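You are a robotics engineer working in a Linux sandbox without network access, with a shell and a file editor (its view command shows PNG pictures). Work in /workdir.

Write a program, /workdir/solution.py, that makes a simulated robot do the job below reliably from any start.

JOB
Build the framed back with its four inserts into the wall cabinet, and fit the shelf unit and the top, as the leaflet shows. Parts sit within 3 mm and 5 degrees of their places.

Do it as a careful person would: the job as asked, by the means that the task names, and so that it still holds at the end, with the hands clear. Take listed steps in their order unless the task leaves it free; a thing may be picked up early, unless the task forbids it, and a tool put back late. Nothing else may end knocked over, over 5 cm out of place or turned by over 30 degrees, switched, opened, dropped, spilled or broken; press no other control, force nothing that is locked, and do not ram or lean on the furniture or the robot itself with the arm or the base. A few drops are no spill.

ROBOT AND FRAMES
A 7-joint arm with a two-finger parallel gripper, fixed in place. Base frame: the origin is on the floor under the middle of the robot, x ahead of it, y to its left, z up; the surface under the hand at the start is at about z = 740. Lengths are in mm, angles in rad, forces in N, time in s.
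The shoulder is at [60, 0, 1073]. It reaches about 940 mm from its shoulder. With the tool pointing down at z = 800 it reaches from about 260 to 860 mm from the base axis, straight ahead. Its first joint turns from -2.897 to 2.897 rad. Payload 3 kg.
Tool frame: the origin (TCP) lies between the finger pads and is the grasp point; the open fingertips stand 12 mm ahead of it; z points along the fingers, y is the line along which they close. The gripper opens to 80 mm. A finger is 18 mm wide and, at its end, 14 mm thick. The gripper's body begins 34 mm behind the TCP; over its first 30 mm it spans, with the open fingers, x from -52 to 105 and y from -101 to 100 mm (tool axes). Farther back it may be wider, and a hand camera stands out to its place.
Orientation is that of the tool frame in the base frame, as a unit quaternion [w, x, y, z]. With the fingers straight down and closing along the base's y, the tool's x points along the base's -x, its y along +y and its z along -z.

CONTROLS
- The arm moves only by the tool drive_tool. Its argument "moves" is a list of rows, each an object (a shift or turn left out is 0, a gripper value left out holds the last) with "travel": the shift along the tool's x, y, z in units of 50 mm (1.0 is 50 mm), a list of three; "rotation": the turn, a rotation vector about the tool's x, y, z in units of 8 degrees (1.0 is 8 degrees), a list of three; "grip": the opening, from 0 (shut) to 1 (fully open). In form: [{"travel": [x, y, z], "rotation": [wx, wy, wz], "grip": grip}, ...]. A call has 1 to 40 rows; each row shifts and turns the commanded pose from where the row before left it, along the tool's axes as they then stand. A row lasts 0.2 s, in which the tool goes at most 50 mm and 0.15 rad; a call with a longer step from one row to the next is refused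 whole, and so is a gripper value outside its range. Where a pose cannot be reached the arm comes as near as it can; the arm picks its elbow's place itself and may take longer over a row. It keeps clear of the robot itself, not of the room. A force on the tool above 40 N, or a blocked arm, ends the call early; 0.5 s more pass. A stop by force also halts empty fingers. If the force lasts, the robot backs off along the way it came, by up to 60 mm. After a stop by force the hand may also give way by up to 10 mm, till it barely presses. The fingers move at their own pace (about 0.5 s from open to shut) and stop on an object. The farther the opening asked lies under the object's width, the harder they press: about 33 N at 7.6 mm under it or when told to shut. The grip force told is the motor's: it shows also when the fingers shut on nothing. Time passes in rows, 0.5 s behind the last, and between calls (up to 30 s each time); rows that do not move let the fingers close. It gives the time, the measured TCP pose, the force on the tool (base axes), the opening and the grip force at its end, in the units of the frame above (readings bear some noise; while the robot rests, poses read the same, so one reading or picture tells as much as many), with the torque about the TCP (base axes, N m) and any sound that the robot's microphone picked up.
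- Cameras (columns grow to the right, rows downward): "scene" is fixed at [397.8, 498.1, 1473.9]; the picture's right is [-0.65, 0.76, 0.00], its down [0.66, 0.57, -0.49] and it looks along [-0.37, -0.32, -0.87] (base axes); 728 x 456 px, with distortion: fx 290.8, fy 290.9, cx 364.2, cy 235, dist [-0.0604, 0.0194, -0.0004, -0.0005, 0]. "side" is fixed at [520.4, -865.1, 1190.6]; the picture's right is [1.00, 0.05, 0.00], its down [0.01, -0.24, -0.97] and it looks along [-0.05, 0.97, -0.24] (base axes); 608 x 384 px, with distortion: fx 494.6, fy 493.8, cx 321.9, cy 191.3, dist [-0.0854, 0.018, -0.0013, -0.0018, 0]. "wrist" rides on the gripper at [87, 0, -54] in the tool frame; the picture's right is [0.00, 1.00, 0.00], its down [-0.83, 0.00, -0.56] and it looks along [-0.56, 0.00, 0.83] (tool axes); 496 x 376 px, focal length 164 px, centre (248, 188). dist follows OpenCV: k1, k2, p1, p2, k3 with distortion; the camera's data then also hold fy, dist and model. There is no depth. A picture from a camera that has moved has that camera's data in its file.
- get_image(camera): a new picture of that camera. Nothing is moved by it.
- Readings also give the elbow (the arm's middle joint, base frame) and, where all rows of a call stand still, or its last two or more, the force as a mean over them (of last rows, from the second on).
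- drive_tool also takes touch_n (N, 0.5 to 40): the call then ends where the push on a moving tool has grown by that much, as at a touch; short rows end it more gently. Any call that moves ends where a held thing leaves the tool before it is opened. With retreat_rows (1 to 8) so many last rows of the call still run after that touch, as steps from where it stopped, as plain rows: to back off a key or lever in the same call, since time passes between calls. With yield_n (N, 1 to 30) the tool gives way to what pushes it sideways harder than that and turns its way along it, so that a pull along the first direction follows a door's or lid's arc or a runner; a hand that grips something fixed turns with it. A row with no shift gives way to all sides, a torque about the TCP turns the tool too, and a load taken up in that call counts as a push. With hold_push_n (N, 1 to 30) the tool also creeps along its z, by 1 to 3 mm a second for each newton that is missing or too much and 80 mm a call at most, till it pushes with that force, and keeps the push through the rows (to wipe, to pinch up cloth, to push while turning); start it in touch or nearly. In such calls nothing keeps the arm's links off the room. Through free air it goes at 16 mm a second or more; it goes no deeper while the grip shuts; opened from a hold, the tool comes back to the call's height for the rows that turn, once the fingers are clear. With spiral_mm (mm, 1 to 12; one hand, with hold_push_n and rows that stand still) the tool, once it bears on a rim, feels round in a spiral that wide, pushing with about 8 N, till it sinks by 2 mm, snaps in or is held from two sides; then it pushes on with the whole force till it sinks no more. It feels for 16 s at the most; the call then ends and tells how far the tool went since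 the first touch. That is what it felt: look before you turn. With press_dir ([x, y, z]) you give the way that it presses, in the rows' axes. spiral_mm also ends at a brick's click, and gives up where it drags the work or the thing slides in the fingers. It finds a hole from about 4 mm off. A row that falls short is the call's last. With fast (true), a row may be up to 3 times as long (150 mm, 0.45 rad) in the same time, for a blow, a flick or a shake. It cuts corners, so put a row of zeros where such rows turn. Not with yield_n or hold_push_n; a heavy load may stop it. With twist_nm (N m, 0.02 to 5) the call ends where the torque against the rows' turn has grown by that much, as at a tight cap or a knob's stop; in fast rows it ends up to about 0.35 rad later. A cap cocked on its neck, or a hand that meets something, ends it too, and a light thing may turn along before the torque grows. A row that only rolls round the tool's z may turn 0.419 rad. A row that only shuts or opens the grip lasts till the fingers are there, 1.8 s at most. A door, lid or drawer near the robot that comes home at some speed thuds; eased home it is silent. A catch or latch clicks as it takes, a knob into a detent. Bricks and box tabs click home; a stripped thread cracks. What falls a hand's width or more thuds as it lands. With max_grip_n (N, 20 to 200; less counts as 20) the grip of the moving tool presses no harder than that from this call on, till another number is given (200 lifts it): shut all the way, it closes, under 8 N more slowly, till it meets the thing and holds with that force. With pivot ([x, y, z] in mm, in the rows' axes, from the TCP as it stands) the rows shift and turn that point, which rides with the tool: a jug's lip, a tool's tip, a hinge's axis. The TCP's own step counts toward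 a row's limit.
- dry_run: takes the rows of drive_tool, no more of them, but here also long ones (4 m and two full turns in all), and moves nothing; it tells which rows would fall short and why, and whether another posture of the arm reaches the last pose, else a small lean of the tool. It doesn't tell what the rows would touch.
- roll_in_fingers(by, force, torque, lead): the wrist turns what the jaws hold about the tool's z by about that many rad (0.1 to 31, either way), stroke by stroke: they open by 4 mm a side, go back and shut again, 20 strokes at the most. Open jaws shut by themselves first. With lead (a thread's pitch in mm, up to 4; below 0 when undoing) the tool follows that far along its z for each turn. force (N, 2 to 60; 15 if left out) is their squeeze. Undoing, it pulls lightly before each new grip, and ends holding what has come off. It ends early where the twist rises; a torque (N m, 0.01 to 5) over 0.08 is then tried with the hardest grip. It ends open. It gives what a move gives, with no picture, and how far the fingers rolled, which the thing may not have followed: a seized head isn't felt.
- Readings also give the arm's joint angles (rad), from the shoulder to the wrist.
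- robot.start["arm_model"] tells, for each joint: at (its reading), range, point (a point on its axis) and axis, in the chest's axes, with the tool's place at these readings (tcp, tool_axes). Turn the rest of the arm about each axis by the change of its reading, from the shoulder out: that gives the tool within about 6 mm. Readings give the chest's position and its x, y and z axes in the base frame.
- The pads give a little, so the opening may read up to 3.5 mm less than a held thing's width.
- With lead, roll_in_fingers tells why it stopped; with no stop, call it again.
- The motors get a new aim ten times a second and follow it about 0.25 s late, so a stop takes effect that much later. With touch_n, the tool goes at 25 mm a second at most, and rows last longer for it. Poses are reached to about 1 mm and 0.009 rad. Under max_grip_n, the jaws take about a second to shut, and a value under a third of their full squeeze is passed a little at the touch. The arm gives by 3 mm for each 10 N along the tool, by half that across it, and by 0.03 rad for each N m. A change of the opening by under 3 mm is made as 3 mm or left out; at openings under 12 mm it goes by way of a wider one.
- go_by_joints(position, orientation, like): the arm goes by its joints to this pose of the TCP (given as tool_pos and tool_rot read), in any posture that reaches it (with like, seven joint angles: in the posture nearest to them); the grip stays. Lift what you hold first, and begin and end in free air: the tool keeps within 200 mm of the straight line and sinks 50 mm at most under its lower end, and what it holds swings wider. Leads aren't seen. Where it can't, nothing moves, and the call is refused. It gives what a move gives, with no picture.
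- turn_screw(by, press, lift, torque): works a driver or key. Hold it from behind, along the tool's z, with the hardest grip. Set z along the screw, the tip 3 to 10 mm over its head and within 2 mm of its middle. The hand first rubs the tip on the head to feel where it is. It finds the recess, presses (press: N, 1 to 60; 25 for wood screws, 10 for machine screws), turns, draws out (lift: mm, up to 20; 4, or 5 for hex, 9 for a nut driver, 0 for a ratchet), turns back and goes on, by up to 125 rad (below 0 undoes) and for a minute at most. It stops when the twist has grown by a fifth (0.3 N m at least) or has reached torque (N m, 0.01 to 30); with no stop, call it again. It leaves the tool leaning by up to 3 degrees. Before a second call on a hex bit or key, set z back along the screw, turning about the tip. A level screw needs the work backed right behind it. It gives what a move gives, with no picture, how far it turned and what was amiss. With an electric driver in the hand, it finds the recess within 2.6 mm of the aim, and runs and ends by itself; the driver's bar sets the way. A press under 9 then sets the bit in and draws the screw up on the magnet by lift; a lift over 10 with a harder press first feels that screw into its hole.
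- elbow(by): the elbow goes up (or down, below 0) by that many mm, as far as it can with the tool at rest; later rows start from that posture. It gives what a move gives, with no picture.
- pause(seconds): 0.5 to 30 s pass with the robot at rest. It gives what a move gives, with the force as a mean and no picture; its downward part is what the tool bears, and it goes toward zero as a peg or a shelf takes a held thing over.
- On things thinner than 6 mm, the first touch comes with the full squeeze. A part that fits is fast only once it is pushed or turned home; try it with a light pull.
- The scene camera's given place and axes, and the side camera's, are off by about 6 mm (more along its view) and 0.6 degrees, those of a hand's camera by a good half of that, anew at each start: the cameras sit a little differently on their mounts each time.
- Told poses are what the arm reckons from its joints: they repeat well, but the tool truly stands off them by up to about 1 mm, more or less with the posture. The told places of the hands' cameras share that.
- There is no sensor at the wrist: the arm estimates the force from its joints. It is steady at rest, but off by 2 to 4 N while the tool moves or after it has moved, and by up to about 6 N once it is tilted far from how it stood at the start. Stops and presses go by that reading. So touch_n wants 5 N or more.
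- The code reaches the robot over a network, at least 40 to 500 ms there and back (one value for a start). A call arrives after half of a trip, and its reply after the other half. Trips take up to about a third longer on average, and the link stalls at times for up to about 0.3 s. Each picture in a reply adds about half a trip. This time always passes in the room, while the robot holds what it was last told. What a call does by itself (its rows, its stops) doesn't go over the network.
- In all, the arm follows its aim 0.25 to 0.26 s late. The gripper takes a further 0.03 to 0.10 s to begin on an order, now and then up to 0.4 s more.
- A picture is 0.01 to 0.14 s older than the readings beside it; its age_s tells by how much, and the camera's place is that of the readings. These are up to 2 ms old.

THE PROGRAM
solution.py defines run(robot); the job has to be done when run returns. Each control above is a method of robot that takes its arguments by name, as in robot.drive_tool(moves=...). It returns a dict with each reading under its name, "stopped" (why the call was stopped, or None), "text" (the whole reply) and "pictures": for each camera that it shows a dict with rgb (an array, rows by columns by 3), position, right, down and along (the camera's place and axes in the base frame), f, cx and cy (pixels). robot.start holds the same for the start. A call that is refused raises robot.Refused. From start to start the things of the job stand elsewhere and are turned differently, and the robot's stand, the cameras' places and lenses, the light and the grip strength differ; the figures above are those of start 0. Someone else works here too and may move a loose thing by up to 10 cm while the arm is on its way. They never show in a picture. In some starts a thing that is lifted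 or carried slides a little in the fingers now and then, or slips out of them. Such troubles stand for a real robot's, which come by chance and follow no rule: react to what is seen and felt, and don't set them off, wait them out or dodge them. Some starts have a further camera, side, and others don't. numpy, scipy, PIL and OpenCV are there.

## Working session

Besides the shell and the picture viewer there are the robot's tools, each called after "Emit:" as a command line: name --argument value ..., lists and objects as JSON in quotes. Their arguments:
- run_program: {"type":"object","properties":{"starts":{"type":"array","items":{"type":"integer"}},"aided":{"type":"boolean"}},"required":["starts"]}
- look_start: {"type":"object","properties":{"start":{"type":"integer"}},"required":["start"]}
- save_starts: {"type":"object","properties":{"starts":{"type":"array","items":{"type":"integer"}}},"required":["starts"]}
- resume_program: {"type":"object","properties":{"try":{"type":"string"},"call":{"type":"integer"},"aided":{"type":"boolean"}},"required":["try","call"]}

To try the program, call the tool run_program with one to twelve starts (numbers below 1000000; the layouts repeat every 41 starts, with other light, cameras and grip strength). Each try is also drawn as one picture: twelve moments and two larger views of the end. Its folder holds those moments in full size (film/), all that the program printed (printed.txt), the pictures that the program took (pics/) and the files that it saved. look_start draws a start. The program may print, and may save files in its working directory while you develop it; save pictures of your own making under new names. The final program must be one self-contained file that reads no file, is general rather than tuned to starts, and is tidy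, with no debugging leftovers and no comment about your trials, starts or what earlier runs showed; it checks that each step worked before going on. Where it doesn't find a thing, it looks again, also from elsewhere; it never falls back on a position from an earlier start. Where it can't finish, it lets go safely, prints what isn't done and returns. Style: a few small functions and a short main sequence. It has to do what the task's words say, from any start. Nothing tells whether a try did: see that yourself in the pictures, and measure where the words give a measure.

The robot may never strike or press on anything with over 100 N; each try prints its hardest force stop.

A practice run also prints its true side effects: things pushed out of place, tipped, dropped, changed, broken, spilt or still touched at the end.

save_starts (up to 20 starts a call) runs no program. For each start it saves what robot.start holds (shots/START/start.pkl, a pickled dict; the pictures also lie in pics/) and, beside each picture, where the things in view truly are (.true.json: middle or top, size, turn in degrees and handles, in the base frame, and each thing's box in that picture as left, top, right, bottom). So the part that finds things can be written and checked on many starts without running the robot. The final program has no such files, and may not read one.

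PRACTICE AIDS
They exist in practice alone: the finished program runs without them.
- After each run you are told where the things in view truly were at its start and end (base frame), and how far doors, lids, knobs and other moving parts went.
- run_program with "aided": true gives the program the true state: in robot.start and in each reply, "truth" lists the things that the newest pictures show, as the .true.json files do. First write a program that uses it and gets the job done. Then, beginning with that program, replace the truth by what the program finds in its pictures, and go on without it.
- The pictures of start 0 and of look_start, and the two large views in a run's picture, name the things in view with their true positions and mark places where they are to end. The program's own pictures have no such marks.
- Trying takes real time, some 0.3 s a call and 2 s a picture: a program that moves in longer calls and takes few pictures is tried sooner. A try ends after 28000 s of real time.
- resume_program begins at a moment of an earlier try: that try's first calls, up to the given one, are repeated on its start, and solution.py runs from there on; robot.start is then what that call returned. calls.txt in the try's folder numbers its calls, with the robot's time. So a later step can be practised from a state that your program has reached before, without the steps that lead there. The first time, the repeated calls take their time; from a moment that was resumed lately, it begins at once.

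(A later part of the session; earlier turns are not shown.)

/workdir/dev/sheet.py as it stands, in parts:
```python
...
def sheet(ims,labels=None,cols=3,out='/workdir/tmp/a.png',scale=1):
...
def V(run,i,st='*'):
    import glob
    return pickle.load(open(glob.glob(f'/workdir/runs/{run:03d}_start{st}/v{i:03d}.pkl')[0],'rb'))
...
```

View /workdir/tmp/a.png

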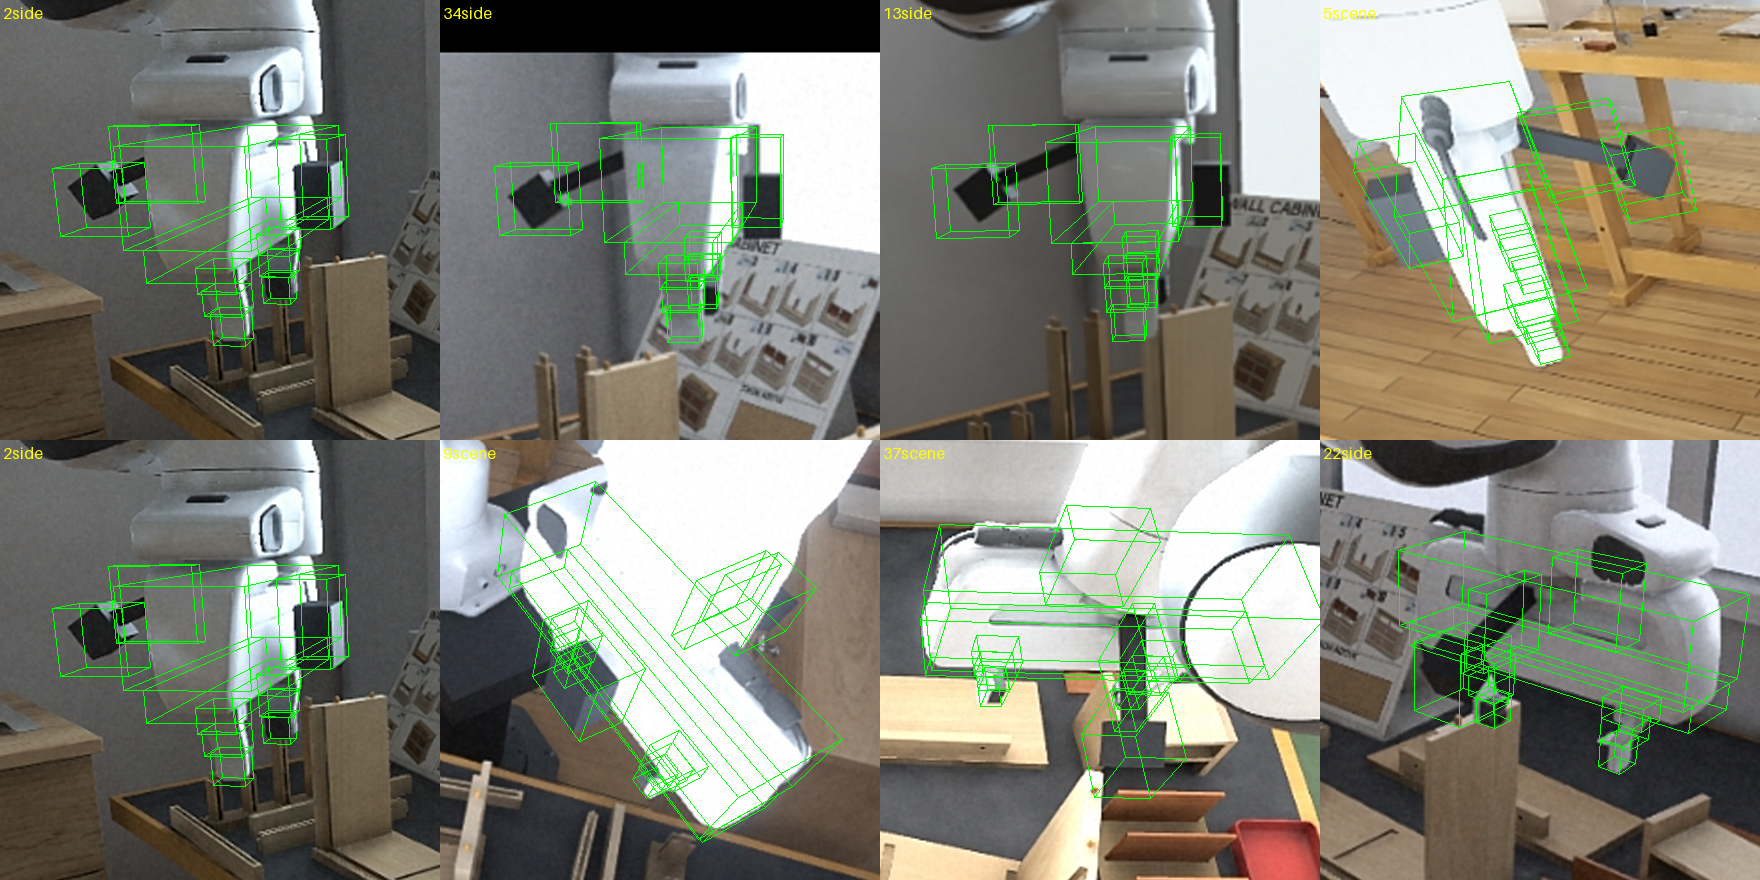

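```bash
cd /workdir; ls -la . dev runs; cat dev/kin.py dev/mlib.py
```

```text
.:
total 40
drwxr-xr-x  8 agent agent 4096 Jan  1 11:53 .
drwxr-xr-x 22 root  root  4096 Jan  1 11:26 ..
drwxr-xr-x  3 agent agent 4096 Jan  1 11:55 dev
drwxr-xr-x  2 agent agent 4096 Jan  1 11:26 pics
drwxr-xr-x 11 agent agent 4096 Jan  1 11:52 runs
drwxr-xr-x 42 agent agent 4096 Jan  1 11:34 shots
-rw-r--r--  1 agent agent  591 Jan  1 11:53 solution.py
drwxr-xr-x  3 agent agent 4096 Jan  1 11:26 start0
drwxr-xr-x  2 agent agent 4096 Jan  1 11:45 tmp

dev:
total 1120
drwxr-xr-x 3 agent agent    4096 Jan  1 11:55 .
drwxr-xr-x 8 agent agent    4096 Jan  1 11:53 ..
drwxr-xr-x 2 agent agent    4096 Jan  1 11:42 __pycache__
-rw-r--r-- 1 agent agent     812 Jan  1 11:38 e1.py
-rw-r--r-- 1 agent agent    8527 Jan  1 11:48 fit.py
-rw-r--r-- 1 agent agent    1099 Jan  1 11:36 geo.py
-rw-r--r-- 1 agent agent    1468 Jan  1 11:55 hand.py
-rw-r--r-- 1 agent agent    2533 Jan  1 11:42 kin.py
-rw-r--r-- 1 agent agent    1786 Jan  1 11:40 leaf.py
-rw-r--r-- 1 agent agent 1054673 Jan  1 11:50 m1.pkl
-rw-r--r-- 1 agent agent    2610 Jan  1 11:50 m1.py
-rw-r--r-- 1 agent agent    1131 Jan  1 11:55 m2.py
-rw-r--r-- 1 agent agent    2713 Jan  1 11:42 mlib.py
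-rw-r--r-- 1 agent agent    2815 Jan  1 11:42 plan2.py
-rw-r--r-- 1 agent agent     959 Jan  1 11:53 sheet.py
-rw-r--r-- 1 agent agent     726 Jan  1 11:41 show_sph.py
-rw-r--r-- 1 agent agent     469 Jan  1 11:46 t1.py
-rw-r--r-- 1 agent agent   13286 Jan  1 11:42 views.pkl

runs:
total 44
drwxr-xr-x 11 agent agent 4096 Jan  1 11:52 .
drwxr-xr-x  8 agent agent 4096 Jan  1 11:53 ..
drwxr-xr-x  3 agent agent 4096 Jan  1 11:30 001_start0
drwxr-xr-x  3 agent agent 4096 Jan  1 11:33 003_start1
drwxr-xr-x  4 agent agent 4096 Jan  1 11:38 005_start1
drwxr-xr-x  4 agent agent 4096 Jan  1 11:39 006_start1
drwxr-xr-x  4 agent agent 4096 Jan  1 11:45 007_start1
drwxr-xr-x  4 agent agent 4096 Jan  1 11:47 008_start1
drwxr-xr-x  4 agent agent 4096 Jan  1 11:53 009_start0
drwxr-xr-x  4 agent agent 4096 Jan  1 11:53 009_start22
drwxr-xr-x  4 agent agent 4096 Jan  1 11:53 009_start35
import numpy as np
from scipy.spatial.transform import Rotation as Rot
def T_(R=np.eye(3),p=(0,0,0)):
    T=np.eye(4);T[:3,:3]=R;T[:3,3]=p;return T
DH=[(0,333,0),(0,0,-90),(0,316,90),(82.5,0,90),(-82.5,384,-90),(0,0,90),(88,0,90)]
QLO=np.array([-2.862,-1.728,-2.862,.105,-2.862,-.576,-3.648]);QHI=np.array([2.862,1.728,2.862,3.037,2.862,3.124,2.077])
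SG=np.array([1,1,1,-1,1,-1,1.])
TOOL=T_(Rot.from_rotvec([0,0,np.pi*.75]).as_matrix(),(0,0,207))
def franka(q):
    q=np.array(q)*SG+[0,0,0,0,0,np.pi,np.pi/4]
    T=T_(p=(60,0,740)); L=[]
    for (a,d,al),t in zip(DH,q):
        ca,sa,c,s=np.cos(np.radians(al)),np.sin(np.radians(al)),np.cos(t),np.sin(t)
        T=T@np.array([[c,-s,0,a],[s*ca,c*ca,-sa,-d*sa],[s*sa,c*sa,ca,d*ca],[0,0,0,1]]); L.append(T)
    L.append(T@TOOL)
    return L
def ik(p,R,q0=None):
    a=np.arctan2(p[1],p[0]-60)
    if q0 is None:
        y=np.arctan2(-R[1,0],-R[0,0]); r=(a-y+.785+np.pi)%(2*np.pi)-np.pi-.785
        q0=[a,.3,0,1.9,0,.94,r]
    q=np.clip(np.array(q0,float),QLO,QHI)
    for it in range(60):
        L=franka(q); T=L[-1]
        e=np.r_[(p-T[:3,3])/300,Rot.from_matrix(R@T[:3,:3].T).as_rotvec()]
        if np.abs(e).max()<1e-4: return q
        J=np.array([np.r_[np.cross(l[:3,2],T[:3,3]-l[:3,3])/300,l[:3,2]]*s for l,s in zip(L,SG)]).T
        J[:,2]*=.05
        d=J.T@np.linalg.solve(J@J.T+1e-4*np.eye(6),e); d[2]*=.05
        q=np.clip(q+d*min(1,.4/np.abs(d).max()),QLO,QHI)
    return None
SPH={3:[(0,0,0,75),(-82,95,0,62)],4:[(0,0,-260,62),(0,0,-220,62),(0,50,-180,52),(0,75,-140,42),(0,85,-100,42),(0,85,-55,45),(0,70,0,62),(0,0,0,55)],
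 5:[(0,0,0,55),(45,0,0,55),(88,35,0,48),(88,-15,0,48)],6:[(0,0,70,46),(0,0,95,46),(35,35,82,35),(52,52,85,28)]}
def spheres(q):
    L=franka(q)
    return np.array([np.r_[L[k][:3,:3]@s[:3]+L[k][:3,3],s[3]] for k in SPH for s in SPH[k]])
def boxpts(lo,hi,st=12):
    g=np.meshgrid(*[np.linspace(a,b,max(2,int(np.ceil((b-a)/st))+1)) for a,b in zip(lo,hi)],indexing='ij')
    return np.stack(g,-1).reshape(-1,3)
HAND=np.r_[boxpts((-33,-103,-105),(33,103,-34)),boxpts((-58,-50,-110),(0,50,-40)),boxpts((30,-20,-100),(108,20,-34)),boxpts((-11,-62,-34),(11,-40,12),8),boxpts((-11,40,-34),(11,62,12),8)]
def clear(p,R,boxes,q0=None):
    q=ik(p,R,q0)
    if q is None: return -999,None
    S=np.r_[spheres(q),np.c_[HAND@R.T+p,np.zeros(len(HAND))]]
    m=(S[:,2]-S[:,3]).min()-740
    for c,Rb,h in boxes:
        d=np.abs((S[:,:3]-c)@Rb)-h
        m=min(m,(np.linalg.norm(np.maximum(d,0),axis=1)+np.minimum(d.max(1),0)-S[:,3]).min())
    return m,q
import sys; sys.path.insert(0,'/workdir/dev')
from kin import *
import numpy as np, pickle, time, os
from scipy.spatial.transform import Rotation as Rot
np.set_printoptions(suppress=True,precision=2,linewidth=160)
def qR(q): return Rot.from_quat([q[1],q[2],q[3],q[0]]).as_matrix()
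def Rq(R):
    q=Rot.from_matrix(R).as_quat(); return [float(q[3]),float(q[0]),float(q[1]),float(q[2])]
def Rz(a): return Rot.from_rotvec([0,0,np.radians(a)]).as_matrix()
def Ry(a): return Rot.from_rotvec([0,np.radians(a),0]).as_matrix()
def Rx(a): return Rot.from_rotvec([np.radians(a),0,0]).as_matrix()
DOWN=np.diag([-1.,1,-1])
class Arm:
    def __init__(s,robot):
        s.robot=robot; s.take(robot.start); s.n=0; s.log=[]; s.cp,s.cR=s.p,s.R
    def take(s,r):
        s.r=r; s.p=np.array(r['tool_pos']); s.R=franka(r['joint angles'])[-1][:3,:3]; return r
    def jgo(s,p,R,like):
        r=s.take(s.robot.go_by_joints(position=[float(x) for x in p],orientation=Rq(R),like=[float(x) for x in like]))
        s.cp,s.cR=np.array(p,float),R
        print('jgo',np.array(p),'err',s.p-p,np.degrees(Rot.from_matrix(s.R@R.T).as_rotvec()),'q',r['joint angles'],np.array(like),'t',r['clock'],r['stopped'])
    def rows(s,way,step=40,turn=.12,grip=None):
        p,R=s.cp,s.cR; rows=[]
        for p1,R1 in way:
            p1=np.array(p1,float)
            w=Rot.from_matrix(R.T@R1).as_rotvec()
            n=max(1,int(np.ceil(max(np.linalg.norm(p1-p)/step,np.linalg.norm(w)/turn))))
            for i in range(n):
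                Ri=R@Rot.from_rotvec(w*i/n).as_matrix()
                row={'travel':(Ri.T@(p1-p)/n/50).tolist(),'rotation':(w/n/np.radians(8)).tolist()}
                if grip is not None: row['grip']=grip
                rows.append(row)
            p,R=p1,R1
        return rows
    def go(s,*way,step=40,turn=.12,grip=None,**kw):
        rows=s.rows(way,step,turn,grip)
        for i in range(0,len(rows),40):
            r=s.take(s.robot.drive_tool(moves=rows[i:i+40],**kw))
            if r['stopped']: break
        s.cp,s.cR=(s.p,s.R) if r['stopped'] else (np.array(way[-1][0],float),way[-1][1])
        e=Rot.from_matrix(s.R@way[-1][1].T).as_rotvec()
        print('go',np.array(way[-1][0]),'err',s.p-way[-1][0],np.degrees(e),'F',r['wrist_force'],'q',r['joint angles'],'t',r['clock'],r['stopped'],list(r.get('pictures',{})))
        return r
    def pic(s,cam='wrist',tag=''):
        g=s.robot.get_image(camera=cam); r=s.r; s.g=g
        d=dict(g['pictures'][cam]); d['tool_pos']=r['tool_pos']; d['tool_rot']=r['tool_rot']; d['truth']=g.get('truth'); d['cp']=s.cp; d['cR']=s.cR; d['tag']=tag; d['cam']=cam; d['q']=r['joint angles']
        pickle.dump(d,open(f'v{s.n:03d}.pkl','wb')); s.n+=1
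        return d
```

```bash
cd /workdir; cat dev/fit.py dev/m1.py dev/sheet.py dev/geo.py; cat solution.py
```

```text
import numpy as np, cv2
from scipy.spatial.transform import Rotation as Rot
from kin import franka, T_
np.set_printoptions(suppress=True,precision=2,linewidth=170)
def rv(w): return Rot.from_rotvec(w).as_matrix()
def P2(x,y,z,yaw,flip=0): return T_(rv([0,0,np.radians(yaw)])@rv([np.radians(flip),0,0]),(x,y,z))
def app(T,P): return P@T[:3,:3].T+T[:3,3]
MOUNT=T_(np.array([[0,1,0],[-.827,0,-.5622],[-.5622,0,.827]]).T,(86.6,0,-54))
class Shape:
    def __init__(s,add,cut=(),step=2.):
        add=np.array(add,float).reshape(-1,3,2); cut=np.array(cut,float).reshape(-1,3,2)
        add.sort(2);cut.sort(2)
        s.g=[np.unique(np.r_[add[:,a].ravel(),np.clip(cut[:,a].ravel(),add[:,a].min(),add[:,a].max())]) for a in range(3)]
        mid=np.stack(np.meshgrid(*[(g[1:]+g[:-1])/2 for g in s.g],indexing='ij'),-1)[...,None,:]
        ins=lambda B:((mid>B[:,:,0])&(mid<B[:,:,1])).all(-1).any(-1)
        occ=ins(add)&~ins(cut); s.occ=occ
        o=np.pad(occ,1); I=[];F=[];A=[];N=[];CV=[]
        for a in range(3):
            b,c=(a+1)%3,(a+2)%3; m=o.transpose(a,b,c)[1:-1]
            q=[m[:,:-1,:-1],m[:,1:,:-1],m[:,:-1,1:],m[:,1:,1:]]; n=sum(x.astype(int) for x in q)
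            for i,j,k in np.argwhere(n%2==1):
                out=np.zeros(3); out[b]=int(q[0][i,j,k])+int(q[2][i,j,k])-int(q[1][i,j,k])-int(q[3][i,j,k]); out[c]=int(q[0][i,j,k])+int(q[1][i,j,k])-int(q[2][i,j,k])-int(q[3][i,j,k])
                L=s.g[a][i+1]-s.g[a][i]; ns=max(1,int(round(L/step)))
                for t in (np.arange(ns)+.5)/ns:
                    idx=[0,0,0]; idx[a],idx[b],idx[c]=i,j,k; I.append(idx);F.append(t);A.append(a);N.append(out);CV.append(n[i,j,k]==1)
        s.I,s.F,s.A,s.N,s.CV=map(np.array,(I,F,A,N,CV))
        left=occ.copy(); s.bi=[]
        while left.any():
            lo=np.argwhere(left)[0]; hi=lo+1
            for a in range(3):
                for sgn in (1,-1):
                  while True:
                    l,h=lo.copy(),hi.copy()
                    if sgn>0: h[a]+=1
                    else: l[a]-=1
                    if l[a]<0 or h[a]>occ.shape[a] or not occ[l[0]:h[0],l[1]:h[1],l[2]:h[2]].all(): break
                    lo,hi=l,h
            left[lo[0]:hi[0],lo[1]:hi[1],lo[2]:hi[2]]=False; s.bi.append((lo,hi))
        s.g0=[g.copy() for g in s.g]; s.build()
    def build(s):
        s.P=np.stack([np.interp(s.I[:,a]+s.F*(s.A==a),np.arange(len(s.g[a])),s.g[a]) for a in range(3)],1)
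        s.boxes=np.array([[[s.g[a][lo[a]],s.g[a][hi[a]]] for a in range(3)] for lo,hi in s.bi])
def blocked(boxes,eye,P):
    d=P-eye; inv=1/np.where(np.abs(d)<1e-9,1e-9,d)
    t0=(boxes[None,:,:,0]-eye)*inv[:,None]; t1=(boxes[None,:,:,1]-eye)*inv[:,None]
    a=np.minimum(t0,t1).max(2); b=np.maximum(t0,t1).min(2)
    return ((a<b)&(a<1)&(b>0)).any(1)
def handboxes(w):
    h=w/2
    return np.array([[[-30,32],[-103,103],[-110,-33]],[[-11,11],[h-1,h+17],[-12,13]],[[-11,11],[-h-17,-h+1],[-12,13]],[[-13,13],[h,h+29],[-40,-8]],[[-13,13],[-h-29,-h],[-40,-8]]],float)
class View:
    def __init__(s,c,src='tool'):
        s.rgb=c['rgb']; s.im=c['rgb'].astype('f4'); s.f=c['f']; s.c=np.array([c['cx']-.5,c['cy']-.5]); s.w=c.get('w',80)
        C=np.array([c['right'],c['down'],c['along']]).T; C=Rot.from_matrix(C).as_matrix()
        R=C@MOUNT[:3,:3].T
        if src=='fk': s.tool=T_(franka(c['q'])[-1][:3,:3],c['tool_pos'])
        elif src=='cam': s.tool=T_(R,c['position']-R@MOUNT[:3,3]-c.get('off',np.array([1.5,-.45,-1.55])))
        else: s.tool=T_(R,c['tool_pos'])
        s.d=np.zeros(6); s.k1=0
    def pose(s): 
        T=s.tool.copy(); T[:3,3]+=s.d[:3]; T[:3,:3]=rv(s.d[3:])@T[:3,:3]; return T
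    def px(s,Q):
        n=Q[:,:2]/Q[:,2:]
        return s.c+s.f*n*(1+s.k1*(n**2).sum(1,keepdims=True))
def visible(v,he,bodies,k):
    sh,T=bodies[k]; tool=v.pose(); cam=tool@he; inv=np.linalg.inv
    M=inv(cam)@T; Q=app(M,sh.P); ok=Q[:,2]>15
    Q[~ok,2]=15; u=v.px(Q); ok&=(u>5).all(1)&(u[:,0]<490)&(u[:,1]<300)
    i=np.flatnonzero(ok); W=app(T,sh.P[i]+.03*sh.N[i])
    for bx,To in [(s2.boxes,T2) for s2,T2 in bodies]+[(handboxes(v.w),tool)]:
        if len(i)==0: break
        Ti=inv(To); keep=~blocked(bx,app(Ti,cam[:3,3]),app(Ti,W)); i=i[keep];W=W[keep]
    Q=Q[i];u=u[i]; t=v.px(Q+.1*M[:3,:3].T[sh.A[i]])-u; ln=np.linalg.norm(t,axis=1); t/=ln[:,None]+1e-12
    n=np.c_[-t[:,1],t[:,0]]
    sg=np.sign(((v.px(Q+.1*sh.N[i]@M[:3,:3].T)-u)*n).sum(1)); n*=sg[:,None]
    return i,Q,u,n,ln*10
def search(v,u,n,r):
    s=np.arange(-r-1.5,r+1.51,.5); t=np.c_[-n[:,1],n[:,0]]; prof=0
    for k in (-1.2,0,1.2):
        X=(u[:,None]+s[None,:,None]*n[:,None]+k*t[:,None]).astype('f4')
        prof=prof+cv2.remap(v.im,X[...,0],X[...,1],cv2.INTER_CUBIC)/3
    d=(prof[:,2:]-prof[:,:-2]); g=np.linalg.norm(d,axis=2)/1.73; s=s[1:-1]
    pk=(g[:,1:-1]>=g[:,:-2])&(g[:,1:-1]>g[:,2:])
    sc=np.sqrt(g[:,1:-1])*pk*np.exp(-.5*(s[1:-1]/(r*.7))**2); j=sc.argmax(1)+1; a=np.arange(len(u))
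    y0,y1,y2=g[a,j-1],g[a,j],g[a,j+1]
    off=s[j]+.25*(y0-y2)/np.minimum(y0-2*y1+y2,-1e-6)
    return off,y1*(sc.max(1)>0),np.sign(d[a,j].sum(1))
def draw(v,he,bodies,z=3,box=None):
    im=cv2.resize(v.rgb,None,fx=z,fy=z,interpolation=cv2.INTER_CUBIC)
    for k in range(len(bodies)):
        i,Q,u,n,ln=visible(v,he,bodies,k)
        for p in u: cv2.circle(im,(int((p[0]+.5)*z*16-8),int((p[1]+.5)*z*16-8)),12,(0,255,0),-1,cv2.LINE_AA,4)
    return im[:310*z] if box is None else im[box[1]*z:box[3]*z,box[0]*z:box[2]*z]
def bundle(views,he,bodies,r,dims=False,perview=.0,intr=False,only=None,st={'b':0.}):
    shapes=list({id(s):s for s,T in bodies}.values()); off={}; n=10+6*len(bodies)+6*len(views); o2=10+6*len(bodies)
    for s in shapes:
        off[id(s)]=[]
        for a in range(3): off[id(s)].append(n); n+=len(s.g[a])
    H=np.zeros((n,n)); b=np.zeros(n); res=[]; pv=[]
    for vi,v in enumerate(views):
        tool=v.pose(); cam=tool@he; rr=[]
        for k,(sh,T) in enumerate(bodies):
            if only is not None and k not in only: continue
            i,Q,u,nn,ln=visible(v,he,bodies,k)
            if len(i)<3: continue
            e,g,pol=search(v,u,nn,r)
            e=e-st['b']*pol*(g>25)
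            from scipy.spatial import cKDTree
            tr=cKDTree(u); lone=np.ones(len(u))
            for p,q in tr.query_pairs(3.2):
                if abs((u[p]-u[q])@nn[p])>.25: lone[p]=lone[q]=.05
            sig=max(.3,r/4)
            w=(g>4)*np.minimum(g/25,1)**2*np.minimum(ln*2/3,1)*lone/(1+(e/sig)**2)**2*np.where(sh.CV[i],1,.2)
            gc=np.c_[nn*v.f/Q[:,2:],-(nn*Q[:,:2]).sum(1)*v.f/Q[:,2]**2]; gw=gc@cam[:3,:3].T; X=app(cam,Q)
            J=np.zeros((len(i),n))
            J[:,0:3]=-gc; J[:,3:6]=-np.cross(Q,gc)
            xy=Q[:,:2]/Q[:,2:]; J[:,6]=(nn*xy).sum(1); J[:,7]=v.f*J[:,6]*(xy**2).sum(1); J[:,8]=pol*(g>25)
            J[:,10+6*k:16+6*k]=np.c_[gw,np.cross(X-T[:3,3],gw)]
            J[:,o2+6*vi:o2+6*vi+6]=-np.c_[gw,np.cross(X-tool[:3,3],gw)]
            gl=gw@T[:3,:3]
            for a in range(3): J[np.arange(len(i)),off[id(sh)][a]+sh.I[i,a]]+=gl[:,a]*(sh.A[i]!=a)
            H+=J.T@(J*w[:,None]); b+=J.T@(w*e); rr.append(np.c_[e,w*(1+(e/sig)**2)**2])
        rr=np.vstack(rr); res.append(rr); pv.append(np.median(np.abs(rr[rr[:,1]>.3,0])))
    pr=np.full(n,1e12); cur=np.zeros(n)
    pr[:3]=.01;pr[3:6]=1e3
    if intr: pr[6]=1e-3;pr[7]=1;pr[8]=1
    for k in range(len(bodies)): pr[10+6*k:16+6*k]=[.01,.01,.01,1e3,1e3,10]
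    if perview:
        for vi,v in enumerate(views): pr[o2+6*vi:o2+6*vi+6]=np.array([1,1,1,3e5,3e5,3e5])/perview**2; cur[o2+6*vi:o2+6*vi+6]=v.d
    if dims:
        for s in shapes:
            for a in range(3): sl=slice(off[id(s)][a],off[id(s)][a]+len(s.g[a])); pr[sl]=.05; cur[sl]=s.g[a]-s.g0[a]
    Hi=np.linalg.inv(H+np.diag(pr)); x=Hi@(b-pr*cur)
    he=he@T_(rv(x[3:6]),x[:3]); st['b']+=x[8]
    for vi,v in enumerate(views): v.f+=x[6]; v.k1+=x[7]; v.d+=x[o2+6*vi:o2+6*vi+6]
    for k,(sh,T) in enumerate(bodies): d=x[10+6*k:16+6*k]; T[:3,3]+=d[:3]; T[:3,:3]=rv(d[3:])@T[:3,:3]
    if dims:
        for s in shapes:
            s.info=[]
            for a in range(3): sl=slice(off[id(s)][a],off[id(s)][a]+len(s.g[a])); s.g[a]+=x[sl]; s.info.append(np.diag(H)[sl])
            s.build()
    res=np.vstack(res); print('r',r,'med',round(np.median(np.abs(res[res[:,1]>.3,0])),3),'he',he[:3,3],np.degrees(Rot.from_matrix(MOUNT[:3,:3].T@he[:3,:3]).as_rotvec()),'f %.2f k1 %.4f b %.2f'%(views[0].f,views[0].k1,st['b']))
    st['pv']=np.array(pv)
    return he
def pp(T): return np.r_[T[:3,3],Rot.from_matrix(T[:3,:3]).as_euler('xyz',degrees=True)]
import os; os.environ['OMP_NUM_THREADS']='1'; os.environ['OPENBLAS_NUM_THREADS']='1'
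from fit import *; from sheet import *; import pickle
def both(*b): return [x for (x0,x1,*r) in b for x in ((x0,x1,*r),(-x1,-x0,*r))]
dow=[(145,149,y-2,y+2,205,213) for y in (-18,32)]
carc=Shape([(-160,160,-60,60,0,14)]+both((140,154,-52.6,54,14,205)),[(-146.6,146.6,-52.6,-39.4,6,300),(-5.6,5.6,-34,47,9,14),(128.4,140,-34,47,9,14)])
rail=Shape([(-146,146,-6,6,0,30)],[(-140.6,140.6,-2.6,2.6,23,30)]+both((123,140.6,-2.6,2.6,18,30)))
toprail=Shape([(-146,146,-6,6,0,30)])
mid=Shape([(-117.5,117.5,-6,6,0,28),(-123.5,123.5,-2,2,7,21)],[(-117.5,117.5,-2.6,2.6,21,28),(-117.5,117.5,-2.6,2.6,0,7)])
stile=Shape([(-14,14,-6,6,10,156),(-8,8,-2,2,0,166)],[(-14,-8,-2.6,2.6,10,156)])
munt=Shape([(-13,13,-6,6,10,70),(-7,7,-2,2,0,80)],both((7,13,-2.6,2.6,10,70)))
ins=Shape([(-57.5,57.5,-2,2,0,69)])
shelf=Shape([(-72,-62,-40,40,0,96),(62,72,-40,40,0,72),(-62,62,-40,40,66,72),(-62,62,-40,40,33,39)])
top=Shape([(-160,160,-60,60,0,12),(-110,110,-52,-40,12,38)])
rack=Shape([(-20,20,-100,100,0,15)])
irack=Shape([(-60,60,-90,90,0,10)])
bodies=[(carc,P2(328.8,314,740.5,-37.85)),(top,P2(553.7,484.8,740.4,82.9)),(shelf,P2(732.7,235.2,740,13.4)),(rail,P2(285.8,547.3,740.5,48.1)),(toprail,P2(172,602,740.5,47.75)),(mid,P2(219,573.3,740.5,45)),
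 (stile,P2(119,616,745.5,135)),(stile,P2(157.2,654.2,745.5,-45)),(munt,P2(42.5,539.6,745.5,-45)),(munt,P2(80.7,577.8,745.5,-45))]+[(ins,P2(482.2+35.36*k,96.8+35.36*k,743,-45)) for k in range(4)]
views=[View(V(7,i),'cam') for i in range(43)]
he=MOUNT@T_(rv(np.radians([.18,.12,-.11])));he[:3,3]=[89.81,1.63,-53.76]
if __name__=='__main__':
  for r in (2,2): he=bundle(views,he,bodies,r,perview=.3)
  for r in (2.5,2,2,1.5,1.5,1.5): he=bundle(views,he,bodies,r,dims=True,intr=True,perview=.3)
  for s,T in bodies: print(pp(T))
  for n in 'carc rail toprail mid stile munt ins shelf top'.split():
    s=globals()[n]; print(n)
    for a in range(3): print('   ',s.g[a],np.sqrt(s.info[a]).round())
  D=np.array([v.d for v in views]);print(D[:,:3].std(0),np.degrees(D[:,3:]).std(0))
  pickle.dump((he,bodies,[(v.d,v.f,v.k1) for v in views]),open('m1.pkl','wb'))
  def crop(i,k,P,h=45,z=5):
      v=views[i]; u=v.px(app(np.linalg.inv(v.pose()@he)@bodies[k][1],np.array([P],float)))[0].astype(int); x,y=np.clip(u-h,0,None)
      return [cv2.resize(v.rgb[y:y+2*h,x:x+2*h],None,fx=z,fy=z,interpolation=cv2.INTER_CUBIC),draw(v,he,bodies,z,(x,y,x+2*h,y+2*h))]
  sheet(crop(23,6,(0,0,160))+crop(24,6,(0,0,140))+crop(27,8,(0,0,70))+crop(26,8,(0,0,60))+crop(20,3,(-130,0,30))+crop(20,5,(-120,0,20)),cols=4)
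import sys,pickle,numpy as np
from PIL import Image,ImageDraw
def sheet(ims,labels=None,cols=3,out='/workdir/tmp/a.png',scale=1):
    ims=[Image.fromarray(i) if isinstance(i,np.ndarray) else i for i in ims]
    if scale!=1: ims=[i.resize((int(i.width*scale),int(i.height*scale)),Image.BICUBIC) for i in ims]
    W=max(i.width for i in ims);H=max(i.height for i in ims)
    o=Image.new('RGB',(W*min(cols,len(ims)),H*((len(ims)+cols-1)//cols)))
    for k,i in enumerate(ims):
        o.paste(i,(k%cols*W,k//cols*H))
        if labels: ImageDraw.Draw(o).text((k%cols*W+3,k//cols*H+3),str(labels[k]),fill=(255,255,0),font_size=16)
    o.save(out)
def V(run,i,st='*'):
    import glob
    return pickle.load(open(glob.glob(f'/workdir/runs/{run:03d}_start{st}/v{i:03d}.pkl')[0],'rb'))
if __name__=='__main__':
    run=int(sys.argv[1]); ids=[int(x) for x in sys.argv[4:]]
    sheet([V(run,i)['rgb'][:310] for i in ids],ids,int(sys.argv[2]),scale=float(sys.argv[3]))
import numpy as np, cv2, json, pickle
from scipy.spatial.transform import Rotation as Rot
def cam_R(c): return np.array([c['right'],c['down'],c['along']],float)
def K_of(c): return np.array([[c['f'],0,c['cx']],[0,c.get('fy',c['f']),c['cy']],[0,0,1.]])
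def ray(c,uv):
    uv=np.array(uv,float).reshape(-1,1,2)
    d=np.array(c.get('dist',[0]*5),float)
    n=cv2.undistortPoints(uv,K_of(c),d).reshape(-1,2)
    r=np.c_[n,np.ones(len(n))]@cam_R(c)
    return r/np.linalg.norm(r,axis=1,keepdims=True)
def on_z(c,uv,z):
    r=ray(c,uv); p=np.array(c['position'])
    return p+r*((z-p[2])/r[:,2])[:,None]
def proj(c,P):
    P=np.array(P,float).reshape(-1,3)
    q=(P-np.array(c['position']))@cam_R(c).T
    d=np.array(c.get('dist',[0]*5),float)
    return cv2.projectPoints(q,np.zeros(3),np.zeros(3),K_of(c),d)[0].reshape(-1,2)
def tri(cs,uvs):
    A=np.zeros((3,3));b=np.zeros(3)
    for c,uv in zip(cs,uvs):
        r=ray(c,uv)[0]; M=np.eye(3)-np.outer(r,r); A+=M; b+=M@np.array(c['position'])
    return np.linalg.solve(A,b)
def start(s): return pickle.load(open(f'/workdir/shots/{s}/start.pkl','rb'))
import sys; sys.path.insert(0,'/workdir/dev')
from mlib import *
def run(robot):
    sys.stdout=open('log.txt','w',buffering=1)
    a=Arm(robot)
    a.go((a.p*[1,1,0]+[0,0,1130],a.R))
    views=[(az,420,0,15,r) for az,r in zip((100,70,40,10,-20),(15,-12,12,-12,-15))]+[(az,600,180,20,r) for az,r in zip((-5,25,55,85),(12,-12,12,-12))]
    for az,rad,yaw,pitch,roll in views:
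        R=Rz(az+yaw)@Ry(pitch)@Rx(-roll)@DOWN; p=np.array([60,0,1130.])+Rz(az)@[rad,0,0]
        q=ik(p,R,[np.radians(az),0,0,1.9,0,1,-np.radians(yaw)])
        a.jgo(p,R,q); a.take(robot.pause(seconds=.5)); a.pic()
```

View /workdir/start0/pics/000_scene.png

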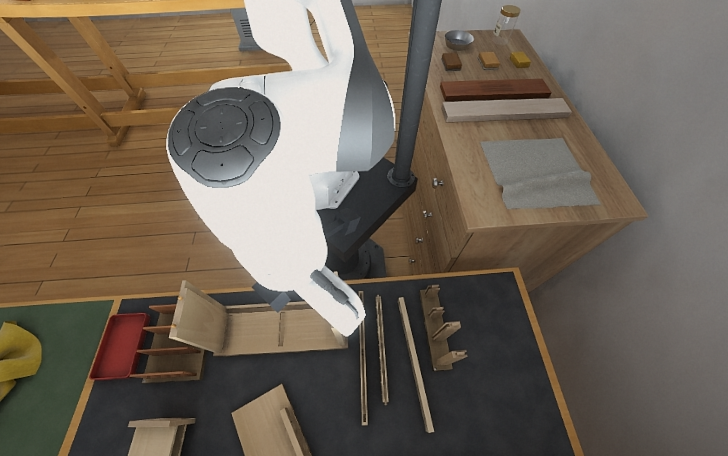

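```bash
cd /workdir/dev; python -c "
from sheet import *
sheet([V(9,i,0)['rgb'][:310] for i in range(9)],list(range(9)),3,out='/workdir/tmp/a.png')
sheet([V(9,i,22)['rgb'][:310] for i in range(9)],list(range(9)),3,out='/workdir/tmp/b.png')
"; ls ../shots/1 ../shots/1/pics; cat ../shots/1/pics/*scene*.true.json | head -c 3000
```

```text
../shots/1:
pics
start.pkl

../shots/1/pics:
000_scene.json
000_scene.png
000_scene.true.json
000_side.json
000_side.png
000_side.true.json
000_wrist.json
000_wrist.png
000_wrist.true.json
{"time_s": 0.0, "things": [{"name": "wall cabinet carcass", "centre": [329.0, 315.0, 847.0], "size": [320.0, 120.0, 213.0], "yaw": -38.0, "tilt": 0, "foot_top_z": [740.0, 953.0], "box": [167, 215, 350, 331]}, {"name": "long rail", "centre": [286.0, 548.0, 755.0], "size": [292.0, 12.0, 30.0], "yaw": 48.0, "tilt": 0, "foot_top_z": [740.0, 770.0], "box": [355, 279, 378, 419]}, {"name": "long rail", "centre": [172.0, 603.0, 755.0], "size": [292.0, 12.0, 30.0], "yaw": 48.0, "tilt": 180, "foot_top_z": [740.0, 770.0], "box": [402, 259, 436, 392]}, {"name": "tenoned rail", "centre": [219.0, 574.0, 754.0], "size": [247.0, 12.0, 28.0], "yaw": 45.0, "tilt": 0, "foot_top_z": [740.0, 768.0], "box": [386, 275, 404, 389]}, {"name": "long stile", "centre": [119.0, 617.0, 828.0], "size": [28.0, 12.0, 166.0], "yaw": 135.0, "tilt": 0, "foot_top_z": [745.0, 911.0], "box": [429, 278, 458, 310]}, {"name": "short muntin", "centre": [42.0, 540.0, 785.0], "size": [26.0, 12.0, 80.0], "yaw": -45.0, "tilt": 0, "foot_top_z": [745.0, 825.0], "box": [423, 250, 438, 266]}, {"name": "long stile", "centre": [157.0, 655.0, 828.0], "size": [28.0, 12.0, 166.0], "yaw": -45.0, "tilt": 0, "foot_top_z": [745.0, 911.0], "box": [434, 306, 465, 334]}, {"name": "short muntin", "centre": [81.0, 578.0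, 785.0], "size": [26.0, 12.0, 80.0], "yaw": -45.0, "tilt": 0, "foot_top_z": [745.0, 825.0], "box": [426, 272, 443, 287]}, {"name": "cherry insert", "centre": [588.0, 204.0, 777.0], "size": [115.0, 4.0, 69.0], "yaw": -45.0, "tilt": 0, "foot_top_z": [743.0, 812.0], "box": [116, 332, 185, 345]}, {"name": "cherry insert", "centre": [553.0, 168.0, 777.0], "size": [115.0, 4.0, 69.0], "yaw": -45.0, "tilt": 0, "foot_top_z": [743.0, 812.0], "box": [123, 309, 188, 322]}, {"name": "cherry insert", "centre": [518.0, 133.0, 777.0], "size": [115.0, 4.0, 69.0], "yaw": -45.0, "tilt": 0, "foot_top_z": [743.0, 812.0], "box": [130, 288, 174, 302]}, {"name": "cherry insert", "centre": [482.0, 98.0, 777.0], "size": [115.0, 4.0, 69.0], "yaw": -45.0, "tilt": 0, "foot_top_z": [743.0, 812.0], "box": [136, 267, 171, 281]}, {"name": "shelf unit", "centre": [733.0, 236.0, 788.0], "size": [144.0, 80.0, 96.0], "yaw": 13.0, "tilt": 0, "foot_top_z": [740.0, 836.0], "box": [35, 356, 150, 459]}, {"name": "cabinet top board", "centre": [554.0, 486.0, 759.0], "size": [320.0, 120.0, 38.0], "yaw": 83.0, "tilt": 0, "foot_top_z": [740.0, 778.0], "box": [185, 343, 327, 476]}]}
```

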